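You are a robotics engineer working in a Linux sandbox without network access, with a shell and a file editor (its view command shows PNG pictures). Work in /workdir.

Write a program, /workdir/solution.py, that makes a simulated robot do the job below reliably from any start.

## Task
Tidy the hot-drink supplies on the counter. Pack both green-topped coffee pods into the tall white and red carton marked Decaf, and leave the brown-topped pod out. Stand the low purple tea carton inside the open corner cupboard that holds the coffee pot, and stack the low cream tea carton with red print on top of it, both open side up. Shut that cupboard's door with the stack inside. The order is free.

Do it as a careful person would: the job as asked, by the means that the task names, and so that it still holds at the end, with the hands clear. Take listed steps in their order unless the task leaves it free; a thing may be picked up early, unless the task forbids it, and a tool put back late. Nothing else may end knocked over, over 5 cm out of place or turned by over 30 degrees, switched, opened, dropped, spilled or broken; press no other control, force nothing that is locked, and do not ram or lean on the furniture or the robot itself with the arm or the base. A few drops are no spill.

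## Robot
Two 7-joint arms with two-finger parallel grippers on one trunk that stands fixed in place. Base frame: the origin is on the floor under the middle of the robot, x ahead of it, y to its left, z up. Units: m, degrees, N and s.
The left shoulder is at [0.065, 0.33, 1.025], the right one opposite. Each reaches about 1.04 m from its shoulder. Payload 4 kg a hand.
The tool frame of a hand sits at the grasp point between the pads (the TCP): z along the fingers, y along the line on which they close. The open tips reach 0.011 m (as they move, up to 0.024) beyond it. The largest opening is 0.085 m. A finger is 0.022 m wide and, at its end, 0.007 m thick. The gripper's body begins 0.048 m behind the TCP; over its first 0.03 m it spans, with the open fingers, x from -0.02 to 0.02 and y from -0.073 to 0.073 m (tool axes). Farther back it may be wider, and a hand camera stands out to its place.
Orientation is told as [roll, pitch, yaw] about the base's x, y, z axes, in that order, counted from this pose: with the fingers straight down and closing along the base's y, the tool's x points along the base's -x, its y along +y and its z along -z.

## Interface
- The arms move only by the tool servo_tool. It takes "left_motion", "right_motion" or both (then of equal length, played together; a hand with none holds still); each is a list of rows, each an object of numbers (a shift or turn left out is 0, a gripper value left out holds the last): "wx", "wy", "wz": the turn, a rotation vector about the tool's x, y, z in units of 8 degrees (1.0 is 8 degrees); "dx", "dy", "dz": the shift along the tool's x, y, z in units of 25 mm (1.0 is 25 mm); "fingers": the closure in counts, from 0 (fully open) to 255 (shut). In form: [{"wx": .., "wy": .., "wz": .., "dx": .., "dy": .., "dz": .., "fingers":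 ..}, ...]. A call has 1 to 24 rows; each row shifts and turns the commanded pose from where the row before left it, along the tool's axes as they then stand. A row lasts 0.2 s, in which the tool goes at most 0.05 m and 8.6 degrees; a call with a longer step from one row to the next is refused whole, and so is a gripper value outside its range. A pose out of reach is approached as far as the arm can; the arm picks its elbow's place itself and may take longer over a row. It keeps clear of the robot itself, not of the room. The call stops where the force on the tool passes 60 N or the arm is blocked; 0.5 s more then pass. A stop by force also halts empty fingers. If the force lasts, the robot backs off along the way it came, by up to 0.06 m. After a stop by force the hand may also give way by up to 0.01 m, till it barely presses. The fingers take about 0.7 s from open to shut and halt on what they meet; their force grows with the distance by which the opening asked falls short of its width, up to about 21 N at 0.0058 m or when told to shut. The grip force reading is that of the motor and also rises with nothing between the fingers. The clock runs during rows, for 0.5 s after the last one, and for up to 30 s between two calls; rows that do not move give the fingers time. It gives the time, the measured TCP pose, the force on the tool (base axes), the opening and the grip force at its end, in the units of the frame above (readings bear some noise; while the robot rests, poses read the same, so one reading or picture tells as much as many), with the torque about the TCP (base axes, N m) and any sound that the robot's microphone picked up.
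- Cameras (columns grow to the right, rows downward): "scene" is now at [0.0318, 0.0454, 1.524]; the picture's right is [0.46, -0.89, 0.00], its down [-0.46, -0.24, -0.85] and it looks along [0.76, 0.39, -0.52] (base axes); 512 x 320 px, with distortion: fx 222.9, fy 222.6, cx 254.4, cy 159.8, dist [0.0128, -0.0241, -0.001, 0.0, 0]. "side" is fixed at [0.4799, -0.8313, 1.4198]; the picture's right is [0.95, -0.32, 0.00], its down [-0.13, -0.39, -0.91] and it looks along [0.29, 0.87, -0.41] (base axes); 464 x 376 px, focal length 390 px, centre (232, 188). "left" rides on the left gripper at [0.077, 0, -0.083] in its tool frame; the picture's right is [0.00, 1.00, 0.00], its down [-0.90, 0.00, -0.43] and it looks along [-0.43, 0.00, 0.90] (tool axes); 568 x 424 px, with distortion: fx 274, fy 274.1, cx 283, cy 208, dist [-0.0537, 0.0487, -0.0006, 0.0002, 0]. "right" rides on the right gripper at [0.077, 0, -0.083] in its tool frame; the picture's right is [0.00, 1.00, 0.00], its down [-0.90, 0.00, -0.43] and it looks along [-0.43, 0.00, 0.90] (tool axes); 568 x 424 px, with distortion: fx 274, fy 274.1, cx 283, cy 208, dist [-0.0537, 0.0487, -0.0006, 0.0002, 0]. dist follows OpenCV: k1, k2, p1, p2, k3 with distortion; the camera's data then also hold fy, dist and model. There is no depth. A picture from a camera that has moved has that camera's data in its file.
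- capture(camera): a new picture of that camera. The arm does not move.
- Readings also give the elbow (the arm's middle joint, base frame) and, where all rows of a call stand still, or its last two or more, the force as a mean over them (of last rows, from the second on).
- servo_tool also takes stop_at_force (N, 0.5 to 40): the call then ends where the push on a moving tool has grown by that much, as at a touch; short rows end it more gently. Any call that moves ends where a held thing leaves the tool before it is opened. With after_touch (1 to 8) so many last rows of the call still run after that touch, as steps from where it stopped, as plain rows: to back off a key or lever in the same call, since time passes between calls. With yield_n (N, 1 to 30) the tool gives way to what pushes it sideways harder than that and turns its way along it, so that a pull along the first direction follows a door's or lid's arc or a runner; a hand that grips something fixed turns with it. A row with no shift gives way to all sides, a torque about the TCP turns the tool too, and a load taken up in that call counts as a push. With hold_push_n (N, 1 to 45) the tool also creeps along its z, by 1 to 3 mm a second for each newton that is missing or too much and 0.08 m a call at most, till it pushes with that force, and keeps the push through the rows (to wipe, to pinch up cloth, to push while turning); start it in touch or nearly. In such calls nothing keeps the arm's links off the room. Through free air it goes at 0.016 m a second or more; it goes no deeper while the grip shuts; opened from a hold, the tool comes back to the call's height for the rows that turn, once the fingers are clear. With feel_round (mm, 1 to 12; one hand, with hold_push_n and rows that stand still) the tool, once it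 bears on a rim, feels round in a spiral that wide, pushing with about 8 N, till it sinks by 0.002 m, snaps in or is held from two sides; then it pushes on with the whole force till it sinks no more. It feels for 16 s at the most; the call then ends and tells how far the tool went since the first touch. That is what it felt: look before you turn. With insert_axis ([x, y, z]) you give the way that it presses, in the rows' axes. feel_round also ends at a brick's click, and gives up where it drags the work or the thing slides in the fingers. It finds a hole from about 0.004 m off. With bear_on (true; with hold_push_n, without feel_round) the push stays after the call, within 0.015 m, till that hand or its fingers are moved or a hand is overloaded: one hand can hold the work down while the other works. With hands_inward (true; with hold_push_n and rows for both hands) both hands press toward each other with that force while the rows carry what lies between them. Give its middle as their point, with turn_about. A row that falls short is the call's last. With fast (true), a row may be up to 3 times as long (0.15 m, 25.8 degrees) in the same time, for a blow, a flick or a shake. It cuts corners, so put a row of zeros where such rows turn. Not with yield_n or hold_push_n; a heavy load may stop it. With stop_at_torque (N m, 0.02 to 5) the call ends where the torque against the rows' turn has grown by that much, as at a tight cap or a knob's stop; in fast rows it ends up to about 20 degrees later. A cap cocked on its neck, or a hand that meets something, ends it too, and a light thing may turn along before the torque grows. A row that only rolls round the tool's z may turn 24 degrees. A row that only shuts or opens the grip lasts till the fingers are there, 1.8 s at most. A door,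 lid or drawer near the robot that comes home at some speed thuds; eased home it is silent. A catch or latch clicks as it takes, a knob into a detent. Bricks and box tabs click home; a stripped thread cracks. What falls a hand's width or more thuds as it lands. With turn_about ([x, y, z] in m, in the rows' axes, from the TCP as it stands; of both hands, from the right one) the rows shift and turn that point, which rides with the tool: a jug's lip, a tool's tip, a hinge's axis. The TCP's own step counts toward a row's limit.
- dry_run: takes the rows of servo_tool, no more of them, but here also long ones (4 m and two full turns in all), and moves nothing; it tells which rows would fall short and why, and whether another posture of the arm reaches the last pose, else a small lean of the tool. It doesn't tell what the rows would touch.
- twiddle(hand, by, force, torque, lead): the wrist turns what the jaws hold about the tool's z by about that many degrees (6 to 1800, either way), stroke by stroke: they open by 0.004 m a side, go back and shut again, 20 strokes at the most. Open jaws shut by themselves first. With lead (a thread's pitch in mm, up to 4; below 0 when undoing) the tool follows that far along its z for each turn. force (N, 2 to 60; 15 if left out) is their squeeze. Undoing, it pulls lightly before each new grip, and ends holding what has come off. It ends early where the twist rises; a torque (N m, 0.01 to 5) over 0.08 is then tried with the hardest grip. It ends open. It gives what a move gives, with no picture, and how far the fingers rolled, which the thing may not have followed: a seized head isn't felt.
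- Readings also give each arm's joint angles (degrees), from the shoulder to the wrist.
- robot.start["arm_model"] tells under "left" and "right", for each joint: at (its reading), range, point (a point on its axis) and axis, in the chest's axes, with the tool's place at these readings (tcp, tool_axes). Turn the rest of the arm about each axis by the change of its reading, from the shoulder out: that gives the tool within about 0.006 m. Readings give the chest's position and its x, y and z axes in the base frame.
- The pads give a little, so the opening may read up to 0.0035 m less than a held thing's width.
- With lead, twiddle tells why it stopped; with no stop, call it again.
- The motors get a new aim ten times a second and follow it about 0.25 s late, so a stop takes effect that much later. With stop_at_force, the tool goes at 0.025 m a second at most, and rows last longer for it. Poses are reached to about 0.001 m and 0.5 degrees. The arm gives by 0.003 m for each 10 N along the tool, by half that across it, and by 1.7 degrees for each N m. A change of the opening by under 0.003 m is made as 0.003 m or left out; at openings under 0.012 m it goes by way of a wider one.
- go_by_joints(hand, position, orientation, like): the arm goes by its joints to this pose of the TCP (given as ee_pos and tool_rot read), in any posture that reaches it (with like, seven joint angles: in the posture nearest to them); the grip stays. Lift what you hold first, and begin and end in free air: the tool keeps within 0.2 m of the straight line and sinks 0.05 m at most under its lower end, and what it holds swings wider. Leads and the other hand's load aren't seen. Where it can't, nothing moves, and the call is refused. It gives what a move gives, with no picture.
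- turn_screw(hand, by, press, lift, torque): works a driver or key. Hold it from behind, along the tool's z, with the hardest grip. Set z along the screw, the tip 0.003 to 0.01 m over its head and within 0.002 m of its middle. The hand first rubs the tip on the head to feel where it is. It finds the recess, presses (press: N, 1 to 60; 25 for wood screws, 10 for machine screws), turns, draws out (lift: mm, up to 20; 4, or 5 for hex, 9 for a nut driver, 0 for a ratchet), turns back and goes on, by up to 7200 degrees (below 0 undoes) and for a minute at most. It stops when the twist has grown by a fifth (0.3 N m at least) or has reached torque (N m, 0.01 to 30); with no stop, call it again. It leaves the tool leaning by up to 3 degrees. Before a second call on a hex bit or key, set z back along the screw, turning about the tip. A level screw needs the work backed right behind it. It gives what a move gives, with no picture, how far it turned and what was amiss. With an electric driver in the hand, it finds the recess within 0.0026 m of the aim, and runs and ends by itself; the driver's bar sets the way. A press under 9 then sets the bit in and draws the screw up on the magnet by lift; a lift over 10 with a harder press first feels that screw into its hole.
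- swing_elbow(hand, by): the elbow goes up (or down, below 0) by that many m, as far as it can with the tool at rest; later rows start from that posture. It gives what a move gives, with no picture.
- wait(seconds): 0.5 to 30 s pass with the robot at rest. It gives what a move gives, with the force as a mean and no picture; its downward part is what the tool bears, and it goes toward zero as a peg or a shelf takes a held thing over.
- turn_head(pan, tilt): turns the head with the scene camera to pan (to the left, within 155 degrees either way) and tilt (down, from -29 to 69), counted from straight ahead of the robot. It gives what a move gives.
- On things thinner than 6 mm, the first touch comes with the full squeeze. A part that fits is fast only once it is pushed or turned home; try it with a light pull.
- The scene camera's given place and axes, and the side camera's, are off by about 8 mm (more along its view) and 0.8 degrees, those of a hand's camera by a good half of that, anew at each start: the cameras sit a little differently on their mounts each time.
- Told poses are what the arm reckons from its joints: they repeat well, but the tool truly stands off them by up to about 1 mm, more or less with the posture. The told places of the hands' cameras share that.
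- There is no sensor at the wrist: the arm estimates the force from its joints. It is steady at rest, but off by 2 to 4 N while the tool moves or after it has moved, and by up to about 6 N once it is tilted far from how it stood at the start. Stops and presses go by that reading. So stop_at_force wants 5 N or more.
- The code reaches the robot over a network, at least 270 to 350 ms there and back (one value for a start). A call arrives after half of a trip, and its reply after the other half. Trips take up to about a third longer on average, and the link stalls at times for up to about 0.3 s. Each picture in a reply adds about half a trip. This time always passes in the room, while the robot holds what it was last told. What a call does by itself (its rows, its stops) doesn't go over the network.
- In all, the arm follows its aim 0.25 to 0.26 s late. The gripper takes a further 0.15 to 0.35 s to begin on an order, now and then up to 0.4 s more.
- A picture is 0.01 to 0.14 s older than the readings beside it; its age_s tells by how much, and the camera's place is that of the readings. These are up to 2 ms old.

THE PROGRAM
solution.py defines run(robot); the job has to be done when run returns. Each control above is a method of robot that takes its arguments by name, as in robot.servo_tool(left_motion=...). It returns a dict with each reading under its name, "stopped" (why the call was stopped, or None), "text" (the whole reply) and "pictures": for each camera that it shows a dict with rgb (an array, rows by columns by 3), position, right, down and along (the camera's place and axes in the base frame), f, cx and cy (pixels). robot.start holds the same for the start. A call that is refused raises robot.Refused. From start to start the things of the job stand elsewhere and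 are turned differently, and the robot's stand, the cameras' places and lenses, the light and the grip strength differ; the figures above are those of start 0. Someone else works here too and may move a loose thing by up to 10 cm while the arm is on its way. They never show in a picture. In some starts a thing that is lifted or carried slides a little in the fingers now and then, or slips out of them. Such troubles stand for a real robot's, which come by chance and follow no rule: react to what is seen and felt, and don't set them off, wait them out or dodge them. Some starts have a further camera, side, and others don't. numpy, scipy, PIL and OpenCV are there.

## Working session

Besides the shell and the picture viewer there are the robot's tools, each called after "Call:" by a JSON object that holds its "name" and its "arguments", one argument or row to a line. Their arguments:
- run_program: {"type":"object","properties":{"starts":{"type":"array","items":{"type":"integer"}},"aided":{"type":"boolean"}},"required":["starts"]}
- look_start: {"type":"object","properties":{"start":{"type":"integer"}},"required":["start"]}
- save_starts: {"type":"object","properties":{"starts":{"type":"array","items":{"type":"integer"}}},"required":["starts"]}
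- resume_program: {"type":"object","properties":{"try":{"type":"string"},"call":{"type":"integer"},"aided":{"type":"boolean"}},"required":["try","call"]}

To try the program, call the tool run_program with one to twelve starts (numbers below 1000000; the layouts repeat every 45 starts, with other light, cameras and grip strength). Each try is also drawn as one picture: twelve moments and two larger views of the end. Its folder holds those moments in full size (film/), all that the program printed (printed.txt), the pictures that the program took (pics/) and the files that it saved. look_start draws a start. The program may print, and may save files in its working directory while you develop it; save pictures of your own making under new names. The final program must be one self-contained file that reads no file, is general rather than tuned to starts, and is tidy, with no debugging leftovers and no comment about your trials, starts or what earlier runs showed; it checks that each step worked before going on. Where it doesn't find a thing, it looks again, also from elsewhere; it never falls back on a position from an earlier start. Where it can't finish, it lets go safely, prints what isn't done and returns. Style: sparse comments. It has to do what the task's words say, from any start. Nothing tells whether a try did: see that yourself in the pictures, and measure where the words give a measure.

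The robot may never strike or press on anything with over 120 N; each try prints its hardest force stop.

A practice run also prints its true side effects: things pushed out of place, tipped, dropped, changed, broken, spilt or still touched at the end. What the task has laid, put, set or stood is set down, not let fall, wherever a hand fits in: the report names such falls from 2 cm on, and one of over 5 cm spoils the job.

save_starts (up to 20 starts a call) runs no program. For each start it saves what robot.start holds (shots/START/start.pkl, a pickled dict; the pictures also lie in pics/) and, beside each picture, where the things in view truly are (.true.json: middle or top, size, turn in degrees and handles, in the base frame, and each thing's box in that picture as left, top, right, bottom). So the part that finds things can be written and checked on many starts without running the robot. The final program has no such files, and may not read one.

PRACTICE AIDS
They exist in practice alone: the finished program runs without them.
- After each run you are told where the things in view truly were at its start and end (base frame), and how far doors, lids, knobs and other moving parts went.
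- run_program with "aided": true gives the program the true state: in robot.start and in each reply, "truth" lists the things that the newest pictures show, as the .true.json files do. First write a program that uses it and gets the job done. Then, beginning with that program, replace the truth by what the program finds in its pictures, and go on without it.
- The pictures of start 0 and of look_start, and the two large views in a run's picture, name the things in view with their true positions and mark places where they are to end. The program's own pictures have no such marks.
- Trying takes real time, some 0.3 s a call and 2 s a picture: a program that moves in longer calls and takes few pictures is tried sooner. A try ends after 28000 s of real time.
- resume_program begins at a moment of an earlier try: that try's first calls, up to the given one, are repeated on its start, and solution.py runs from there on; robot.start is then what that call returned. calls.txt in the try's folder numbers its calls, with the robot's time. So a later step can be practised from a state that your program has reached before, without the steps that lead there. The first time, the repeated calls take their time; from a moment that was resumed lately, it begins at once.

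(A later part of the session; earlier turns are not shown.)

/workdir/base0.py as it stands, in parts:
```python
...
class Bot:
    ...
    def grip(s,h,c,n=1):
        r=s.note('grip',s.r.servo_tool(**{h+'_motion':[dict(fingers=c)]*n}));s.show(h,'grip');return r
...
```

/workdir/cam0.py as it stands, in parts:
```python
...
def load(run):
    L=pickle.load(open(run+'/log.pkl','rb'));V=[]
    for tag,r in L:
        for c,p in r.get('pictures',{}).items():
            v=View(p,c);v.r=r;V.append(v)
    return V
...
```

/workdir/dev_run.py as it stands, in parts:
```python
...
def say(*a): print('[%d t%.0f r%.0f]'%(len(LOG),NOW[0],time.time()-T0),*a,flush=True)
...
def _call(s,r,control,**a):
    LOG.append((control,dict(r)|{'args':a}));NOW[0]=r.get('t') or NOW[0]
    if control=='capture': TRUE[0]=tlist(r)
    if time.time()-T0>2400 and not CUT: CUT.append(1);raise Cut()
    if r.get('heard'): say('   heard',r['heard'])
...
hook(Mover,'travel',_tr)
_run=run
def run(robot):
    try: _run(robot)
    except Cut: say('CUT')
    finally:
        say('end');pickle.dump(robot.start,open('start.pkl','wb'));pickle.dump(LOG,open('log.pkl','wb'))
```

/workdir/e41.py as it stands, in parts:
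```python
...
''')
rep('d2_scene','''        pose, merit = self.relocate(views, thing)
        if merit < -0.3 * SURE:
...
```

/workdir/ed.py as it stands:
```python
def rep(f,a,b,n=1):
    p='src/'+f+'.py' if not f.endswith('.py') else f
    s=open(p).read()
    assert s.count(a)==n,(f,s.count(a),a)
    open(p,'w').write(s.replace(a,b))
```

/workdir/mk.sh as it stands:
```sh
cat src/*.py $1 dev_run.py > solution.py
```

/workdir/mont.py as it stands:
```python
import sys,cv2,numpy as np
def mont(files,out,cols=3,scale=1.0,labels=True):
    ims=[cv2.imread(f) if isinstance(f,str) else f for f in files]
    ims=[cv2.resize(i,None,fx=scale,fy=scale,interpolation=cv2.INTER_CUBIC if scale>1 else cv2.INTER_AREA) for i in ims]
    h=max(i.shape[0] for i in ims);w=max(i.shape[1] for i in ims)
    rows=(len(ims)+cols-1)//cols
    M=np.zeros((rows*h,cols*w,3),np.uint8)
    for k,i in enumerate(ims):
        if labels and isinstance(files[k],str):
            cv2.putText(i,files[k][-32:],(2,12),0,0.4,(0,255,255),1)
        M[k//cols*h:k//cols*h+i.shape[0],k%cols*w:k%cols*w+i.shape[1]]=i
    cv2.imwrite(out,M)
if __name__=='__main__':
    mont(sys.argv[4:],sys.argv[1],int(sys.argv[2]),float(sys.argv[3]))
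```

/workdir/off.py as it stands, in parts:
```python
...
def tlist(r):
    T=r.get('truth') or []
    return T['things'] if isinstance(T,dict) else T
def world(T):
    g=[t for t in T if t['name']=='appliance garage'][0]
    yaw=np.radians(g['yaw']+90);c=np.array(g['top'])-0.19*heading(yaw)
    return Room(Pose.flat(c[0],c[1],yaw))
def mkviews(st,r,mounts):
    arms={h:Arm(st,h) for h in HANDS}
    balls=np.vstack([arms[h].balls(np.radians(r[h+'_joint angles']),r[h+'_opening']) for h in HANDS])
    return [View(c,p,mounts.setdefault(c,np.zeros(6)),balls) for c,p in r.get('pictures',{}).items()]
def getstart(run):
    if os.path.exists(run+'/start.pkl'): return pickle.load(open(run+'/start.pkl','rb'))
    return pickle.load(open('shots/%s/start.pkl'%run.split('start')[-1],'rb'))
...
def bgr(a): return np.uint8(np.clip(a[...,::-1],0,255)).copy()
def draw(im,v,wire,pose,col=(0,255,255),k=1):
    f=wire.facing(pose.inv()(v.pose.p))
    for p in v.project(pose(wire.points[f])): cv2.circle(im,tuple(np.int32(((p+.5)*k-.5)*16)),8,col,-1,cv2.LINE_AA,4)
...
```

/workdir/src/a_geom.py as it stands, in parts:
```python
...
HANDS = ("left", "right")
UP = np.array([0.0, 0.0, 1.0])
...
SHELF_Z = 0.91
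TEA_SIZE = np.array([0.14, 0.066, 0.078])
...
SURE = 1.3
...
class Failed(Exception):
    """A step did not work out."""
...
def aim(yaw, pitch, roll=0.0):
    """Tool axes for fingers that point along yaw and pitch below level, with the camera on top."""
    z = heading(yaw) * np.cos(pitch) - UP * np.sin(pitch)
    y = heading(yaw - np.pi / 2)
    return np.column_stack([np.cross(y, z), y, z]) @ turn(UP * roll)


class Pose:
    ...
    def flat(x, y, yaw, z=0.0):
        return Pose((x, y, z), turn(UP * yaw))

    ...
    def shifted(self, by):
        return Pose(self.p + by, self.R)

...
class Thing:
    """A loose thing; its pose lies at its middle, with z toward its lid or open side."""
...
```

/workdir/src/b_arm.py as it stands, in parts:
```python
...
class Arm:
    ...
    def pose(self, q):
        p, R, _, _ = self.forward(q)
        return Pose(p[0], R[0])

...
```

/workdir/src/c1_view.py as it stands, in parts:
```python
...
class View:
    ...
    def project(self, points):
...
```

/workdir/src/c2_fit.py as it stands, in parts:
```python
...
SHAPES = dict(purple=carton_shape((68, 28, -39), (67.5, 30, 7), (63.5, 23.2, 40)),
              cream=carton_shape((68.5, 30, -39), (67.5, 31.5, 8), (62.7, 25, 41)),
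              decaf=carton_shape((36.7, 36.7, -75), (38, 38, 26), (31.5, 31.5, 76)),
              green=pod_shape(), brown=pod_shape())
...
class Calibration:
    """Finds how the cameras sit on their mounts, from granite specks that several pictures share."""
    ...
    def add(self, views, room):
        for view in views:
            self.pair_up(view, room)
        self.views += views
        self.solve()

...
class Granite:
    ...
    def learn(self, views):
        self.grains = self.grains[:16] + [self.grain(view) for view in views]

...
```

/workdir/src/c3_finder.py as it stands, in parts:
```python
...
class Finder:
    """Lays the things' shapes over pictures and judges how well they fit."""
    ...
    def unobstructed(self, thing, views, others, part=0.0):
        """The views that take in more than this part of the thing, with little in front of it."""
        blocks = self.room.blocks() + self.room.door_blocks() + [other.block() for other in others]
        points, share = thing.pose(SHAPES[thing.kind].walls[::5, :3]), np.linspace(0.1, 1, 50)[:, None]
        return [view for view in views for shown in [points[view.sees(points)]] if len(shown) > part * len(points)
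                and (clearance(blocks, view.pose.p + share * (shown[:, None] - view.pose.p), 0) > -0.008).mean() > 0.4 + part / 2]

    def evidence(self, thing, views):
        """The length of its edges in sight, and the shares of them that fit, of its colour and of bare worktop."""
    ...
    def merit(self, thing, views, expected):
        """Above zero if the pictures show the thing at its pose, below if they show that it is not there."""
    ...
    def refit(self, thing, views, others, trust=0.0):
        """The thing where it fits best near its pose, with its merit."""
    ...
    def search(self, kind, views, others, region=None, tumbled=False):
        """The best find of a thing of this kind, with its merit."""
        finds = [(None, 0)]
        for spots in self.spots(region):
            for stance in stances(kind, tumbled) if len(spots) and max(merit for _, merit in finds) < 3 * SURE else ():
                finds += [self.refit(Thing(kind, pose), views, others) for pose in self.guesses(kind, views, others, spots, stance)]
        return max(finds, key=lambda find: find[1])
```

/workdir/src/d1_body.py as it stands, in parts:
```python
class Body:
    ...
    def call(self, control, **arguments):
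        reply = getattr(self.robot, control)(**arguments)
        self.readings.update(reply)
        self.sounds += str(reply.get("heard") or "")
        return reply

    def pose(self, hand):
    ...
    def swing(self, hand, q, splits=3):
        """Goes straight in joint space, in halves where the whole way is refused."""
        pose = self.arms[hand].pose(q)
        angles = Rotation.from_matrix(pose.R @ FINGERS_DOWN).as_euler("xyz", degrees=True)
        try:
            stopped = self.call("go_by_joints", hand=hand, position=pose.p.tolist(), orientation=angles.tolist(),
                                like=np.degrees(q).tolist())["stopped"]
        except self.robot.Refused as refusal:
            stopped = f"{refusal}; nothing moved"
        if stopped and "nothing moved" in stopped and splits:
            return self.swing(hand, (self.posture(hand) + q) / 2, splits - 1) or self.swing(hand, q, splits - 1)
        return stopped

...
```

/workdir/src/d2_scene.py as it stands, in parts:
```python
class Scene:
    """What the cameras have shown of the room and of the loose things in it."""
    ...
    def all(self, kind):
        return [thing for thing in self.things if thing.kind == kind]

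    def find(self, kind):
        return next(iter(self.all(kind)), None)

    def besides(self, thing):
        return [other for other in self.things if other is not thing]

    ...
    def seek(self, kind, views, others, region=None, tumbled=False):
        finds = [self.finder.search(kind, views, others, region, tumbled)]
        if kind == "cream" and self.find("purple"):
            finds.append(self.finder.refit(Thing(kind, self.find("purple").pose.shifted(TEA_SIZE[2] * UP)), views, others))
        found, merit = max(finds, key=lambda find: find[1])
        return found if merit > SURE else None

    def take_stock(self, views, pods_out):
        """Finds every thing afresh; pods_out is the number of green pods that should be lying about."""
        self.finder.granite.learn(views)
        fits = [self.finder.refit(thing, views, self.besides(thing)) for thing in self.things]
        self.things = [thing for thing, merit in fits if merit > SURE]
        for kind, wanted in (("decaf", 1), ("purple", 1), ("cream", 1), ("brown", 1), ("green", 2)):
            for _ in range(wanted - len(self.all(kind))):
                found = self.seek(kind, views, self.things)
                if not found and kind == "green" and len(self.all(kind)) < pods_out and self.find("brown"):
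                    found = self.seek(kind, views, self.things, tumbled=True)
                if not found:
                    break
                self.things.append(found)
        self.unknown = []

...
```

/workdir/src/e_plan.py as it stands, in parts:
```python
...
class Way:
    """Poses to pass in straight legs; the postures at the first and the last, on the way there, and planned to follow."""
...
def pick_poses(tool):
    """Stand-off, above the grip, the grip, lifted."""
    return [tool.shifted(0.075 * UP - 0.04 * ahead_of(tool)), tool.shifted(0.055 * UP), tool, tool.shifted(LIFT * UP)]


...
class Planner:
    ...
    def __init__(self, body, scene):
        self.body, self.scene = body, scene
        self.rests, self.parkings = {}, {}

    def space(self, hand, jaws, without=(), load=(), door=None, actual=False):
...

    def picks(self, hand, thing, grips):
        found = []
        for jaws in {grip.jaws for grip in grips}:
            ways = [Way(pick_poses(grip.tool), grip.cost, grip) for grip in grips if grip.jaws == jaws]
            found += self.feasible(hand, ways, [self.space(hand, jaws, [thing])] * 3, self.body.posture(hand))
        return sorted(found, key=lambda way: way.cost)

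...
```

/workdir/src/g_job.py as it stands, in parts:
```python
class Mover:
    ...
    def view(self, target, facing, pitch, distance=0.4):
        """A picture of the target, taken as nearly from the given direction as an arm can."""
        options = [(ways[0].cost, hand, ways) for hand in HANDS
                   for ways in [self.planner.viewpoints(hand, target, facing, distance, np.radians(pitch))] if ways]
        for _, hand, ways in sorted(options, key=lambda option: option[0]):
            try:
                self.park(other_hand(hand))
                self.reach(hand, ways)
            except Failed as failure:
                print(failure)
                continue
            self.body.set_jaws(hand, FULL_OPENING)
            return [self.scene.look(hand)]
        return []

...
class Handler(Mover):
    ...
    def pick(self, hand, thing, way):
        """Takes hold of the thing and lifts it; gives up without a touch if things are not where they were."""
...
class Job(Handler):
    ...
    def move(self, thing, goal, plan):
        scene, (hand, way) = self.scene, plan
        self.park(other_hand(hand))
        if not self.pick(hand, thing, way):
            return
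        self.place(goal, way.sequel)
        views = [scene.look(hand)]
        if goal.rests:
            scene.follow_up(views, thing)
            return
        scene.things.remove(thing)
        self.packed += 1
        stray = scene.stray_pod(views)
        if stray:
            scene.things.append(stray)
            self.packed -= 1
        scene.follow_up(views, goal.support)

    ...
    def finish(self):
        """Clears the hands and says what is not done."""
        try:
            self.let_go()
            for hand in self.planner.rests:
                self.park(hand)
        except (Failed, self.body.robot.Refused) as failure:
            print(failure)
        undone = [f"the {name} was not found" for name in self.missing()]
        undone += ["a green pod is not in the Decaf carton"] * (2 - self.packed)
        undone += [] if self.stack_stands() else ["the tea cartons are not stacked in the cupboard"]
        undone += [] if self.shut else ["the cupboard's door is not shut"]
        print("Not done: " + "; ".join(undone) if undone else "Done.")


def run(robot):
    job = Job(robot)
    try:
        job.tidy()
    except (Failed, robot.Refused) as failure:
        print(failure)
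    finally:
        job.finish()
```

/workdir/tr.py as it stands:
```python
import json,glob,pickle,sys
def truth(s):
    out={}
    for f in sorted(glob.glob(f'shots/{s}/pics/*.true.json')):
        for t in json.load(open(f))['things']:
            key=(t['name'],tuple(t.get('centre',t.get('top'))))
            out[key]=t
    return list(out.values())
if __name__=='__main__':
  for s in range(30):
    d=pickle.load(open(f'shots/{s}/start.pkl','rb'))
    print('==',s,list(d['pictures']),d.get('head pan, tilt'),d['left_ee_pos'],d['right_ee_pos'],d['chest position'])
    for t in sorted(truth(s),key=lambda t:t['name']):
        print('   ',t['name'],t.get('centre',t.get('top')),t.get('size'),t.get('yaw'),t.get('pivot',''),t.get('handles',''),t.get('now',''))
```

```bash
cd /workdir; cat > t40.py <<'EOF'
from off import *
def look(run,a,b,cal=40):
    st=getstart(run);C=Calibration();V0=mkviews(st,st,C.mounts);L=pickle.load(open(run+'/log.pkl','rb'));r0=dict(st);V=[];W=[]
    for i,(c,r) in enumerate(L):
        r0.update(r)
        if c=='capture' and (len(V)<9 or a<=i<b):
            v=mkviews(st,r0,C.mounts)[0];v.T=tlist(r);v.i=i;(V if len(V)<9 else W).append(v)
    del L
    R=world(truth(int(run.split('start')[-1])));C.add([v for v in V0 if v.camera in HANDS]+V,R)
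    s=Scene(None);s.room=R;s.finder=Finder(R);s.finder.granite.learn(V);s.finder.granite.learn(W)
    return s,W
if __name__=='__main__':
  ims=[]
  for run,a,b in (('runs/022_start14',211,232),('runs/022_start26',241,263),('runs/022_start11',140,161)):
    s,W=look(run,a,b)
    T=sorted([t for t in W[-1].T if t['name']=='tea box'],key=lambda t:t['centre'][2])
    pu,cr=[Thing(k,Pose.flat(*t['centre'][:2],np.radians(t['yaw']),z)) for k,t,z in zip(('purple','cream'),T,(SHELF_Z+.039,SHELF_Z+.117))]
    for others in ([cr],[]):
        Vs=s.finder.unobstructed(pu,W,others);f,m=s.finder.refit(pu,W,others);f2,m2=s.finder.refit(pu,W,others,0.35)
        print(run,[v.i for v in Vs],s.finder.evidence(pu,Vs),s.finder.merit(pu,Vs,False),'refit',(f.pose.p-pu.pose.p)*1000,m,'trust',(f2.pose.p-pu.pose.p)*1000,m2)
    for v in W[-2:]:
        im=cv2.resize(bgr(v.rgb),None,fx=3,fy=3);draw(im,v,SHAPES['purple'],pu.pose,k=3);c=np.int32(v.project(pu.pose.p+0.03*UP)*3)
        ims.append(im[max(0,c[1]-220):c[1]+200,max(0,c[0]-210):c[0]+210])
  mont(ims,'v/m.png',3,1)
EOF
python3 t40.py
```

```text
runs/022_start14 [227, 229, 231] (np.float64(751.952941825336), np.float64(0.19178884529098933), np.float64(0.20512820512820512), np.float64(0.0)) -0.08709263675125412 refit [-11.029 -10.803   0.   ] 0.3964043724608721 trust [-0.147  0.241  0.   ] -0.078120268047154
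runs/022_start14 [227, 229, 231] (np.float64(751.952941825336), np.float64(0.19178884529098933), np.float64(0.20512820512820512), np.float64(0.0)) -0.08709263675125412 refit [-11.029 -10.803   0.   ] 0.3964043724608721 trust [-0.147  0.241  0.   ] -0.078120268047154
runs/022_start26 [258, 260, 262] (np.float64(832.926491191713), np.float64(0.15573481671460568), np.float64(0.25203252032520324), np.float64(0.0)) -0.49022963116023177 refit [-6.011 -7.312  0.   ] 0.9694253190040374 trust [-0.139 -0.536  0.   ] 0.40960392501116183
runs/022_start26 [258, 260, 262] (np.float64(832.926491191713), np.float64(0.15573481671460568), np.float64(0.25203252032520324), np.float64(0.0)) -0.49022963116023177 refit [-6.011 -7.312  0.   ] 0.9694253190040374 trust [-0.139 -0.536  0.   ] 0.40960392501116183
runs/022_start11 [156, 158, 160] (np.float64(749.8986230879644), np.float64(0.16515705254510485), np.float64(0.2677165354330709), np.float64(0.0)) -0.03826362047054083 refit [-4.987 -3.986  0.   ] 2.1068190034685177 trust [-1.263 -0.2    0.   ] 1.7228150616072135
runs/022_start11 [156, 158, 160] (np.float64(749.8986230879644), np.float64(0.16515705254510485), np.float64(0.2677165354330709), np.float64(0.0)) -0.03826362047054083 refit [-4.987 -3.986  0.   ] 2.1068190034685177 trust [-1.263 -0.2    0.   ] 1.7228150616072135
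```

View /workdir/v/m.png

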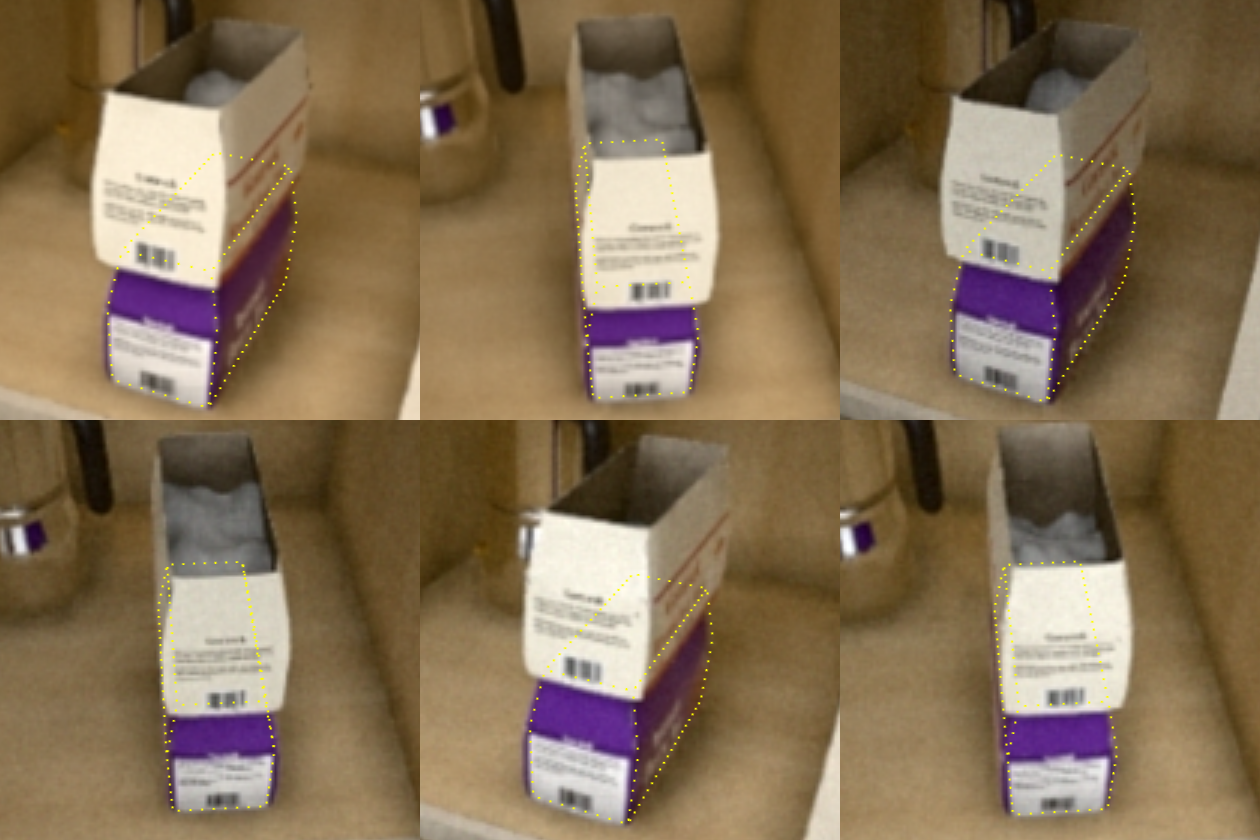

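```bash
cd /workdir; cat > e43.py <<'EOF'
from ed import rep
rep('d2_scene','''        finds = [self.finder.search(kind, views, others, region, tumbled)]
        if kind == "cream" and self.find("purple"):
            finds.append(self.finder.refit(Thing(kind, self.find("purple").pose.shifted(TEA_SIZE[2] * UP)), views, others))
        found, merit = max(finds, key=lambda find: find[1])
        return found if merit > SURE else None
''','''        found, merit = self.finder.search(kind, views, others, region, tumbled)
        return found if merit > SURE else None

    def seek_stack(self, views):
        """Both tea cartons, if the cream one is seen on top of the purple one, most of which it then hides."""
        purple = self.find("purple")
        if purple:
            cream, merit = self.finder.refit(Thing("cream", purple.pose.shifted(TEA_SIZE[2] * UP)), views, [purple])
            if merit > 2 * SURE:
                return [purple, cream]
        return []
''')
rep('d2_scene','''        fits = [self.finder.refit(thing, views, self.besides(thing)) for thing in self.things]
        self.things = [thing for thing, merit in fits if merit > SURE]
''','''        stack = self.seek_stack(views)
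        fits = [self.finder.refit(thing, views, self.besides(thing))
                for thing in self.things if all(thing.kind != carton.kind for carton in stack)]
        self.things = stack + [thing for thing, merit in fits if merit > SURE]
''')
rep('d1_body','''        reply = getattr(self.robot, control)(**arguments)
''','''        try:
            reply = getattr(self.robot, control)(**arguments)
        except self.robot.Refused as refusal:
            raise Failed(f"{refusal}; nothing moved") from None
''')
rep('d1_body','''        except self.robot.Refused as refusal:
            stopped = f"{refusal}; nothing moved"
''','''        except Failed as refusal:
            stopped = str(refusal)
''')
rep('g_job','''        except (Failed, self.body.robot.Refused) as failure:''','''        except Failed as failure:''')
rep('g_job','''    except (Failed, robot.Refused) as failure:
        print(failure)
    finally:
        job.finish()''','''    except Exception as failure:
        print(failure)
    job.finish()''')
rep('e_plan','''        self.rests, self.parkings = {}, {}
''','''        self.rests, self.parkings, self.failed_grips = {}, {}, []
''')
rep('e_plan','''            ways = [Way(pick_poses(grip.tool), grip.cost, grip) for grip in grips if grip.jaws == jaws]
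''','''            ways = [Way(pick_poses(grip.tool), grip.cost + self.failures(grip), grip) for grip in grips if grip.jaws == jaws]
''')
rep('e_plan','''    def picks(self''','''    def failures(self, grip):
        return sum(shift < 0.02 and twist < 0.2 for shift, twist in map(grip.tool.gap, self.failed_grips))

    def picks(self''')
rep('g_job','''        if not self.pick(hand, thing, way):
            return
''','''        try:
            if not self.pick(hand, thing, way):
                return
        except Failed:
            self.planner.failed_grips.append(way.aim.tool)
            raise
''')
rep('dev_run.py','''_run=run
def run(robot):
    try: _run(robot)
    except Cut: say('CUT')
''','''_run=run
_tidy=Job.tidy
def _t(s):
    try: _tidy(s)
    except Cut: say('CUT')
    except Exception: traceback.print_exc(file=__import__('sys').stdout);raise
Job.tidy=_t
def run(robot):
    try: _run(robot)
''')
rep('dev_run.py',"time.time()-T0>2400","time.time()-T0>3000")
EOF
python3 e43.py; sh mk.sh; python3 -c "import solution"; cat > t41.py <<'EOF'
from t40 import *
for run,a,b,ps in (('runs/022_start14',211,232,None),('runs/022_start26',241,263,None),('runs/022_start26',167,193,1),('runs/022_start5',169,194,1),('runs/022_start14',140,165,1)):
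    s,W=look(run,a,b)
    T=[t for v in W for t in v.T if t['name']=='tea box']
    lows=[t for t in T if t['centre'][2]<1.0]
    t=max(lows,key=lambda t:t['centre'][1])
    pu=Thing('purple',Pose.flat(*t['centre'][:2],np.radians(t['yaw']),t['centre'][2]+0.001))
    print(run,ps,t['centre'],s.finder.refit(Thing('cream',pu.pose.shifted(0.078*UP)),W,[pu])[1])
EOF
python3 t41.py
```

```text
runs/022_start14 None [0.732, 0.679, 0.947] 7.950519270860087
runs/022_start26 None [0.735, 0.629, 0.947] 7.247932805216897
runs/022_start26 1 [0.735, 0.629, 0.947] -2.653420077924353
runs/022_start5 1 [0.783, 0.68, 0.947] -2.2442332646373573
runs/022_start14 1 [0.623, 0.495, 0.929] -2.110904769548952
```

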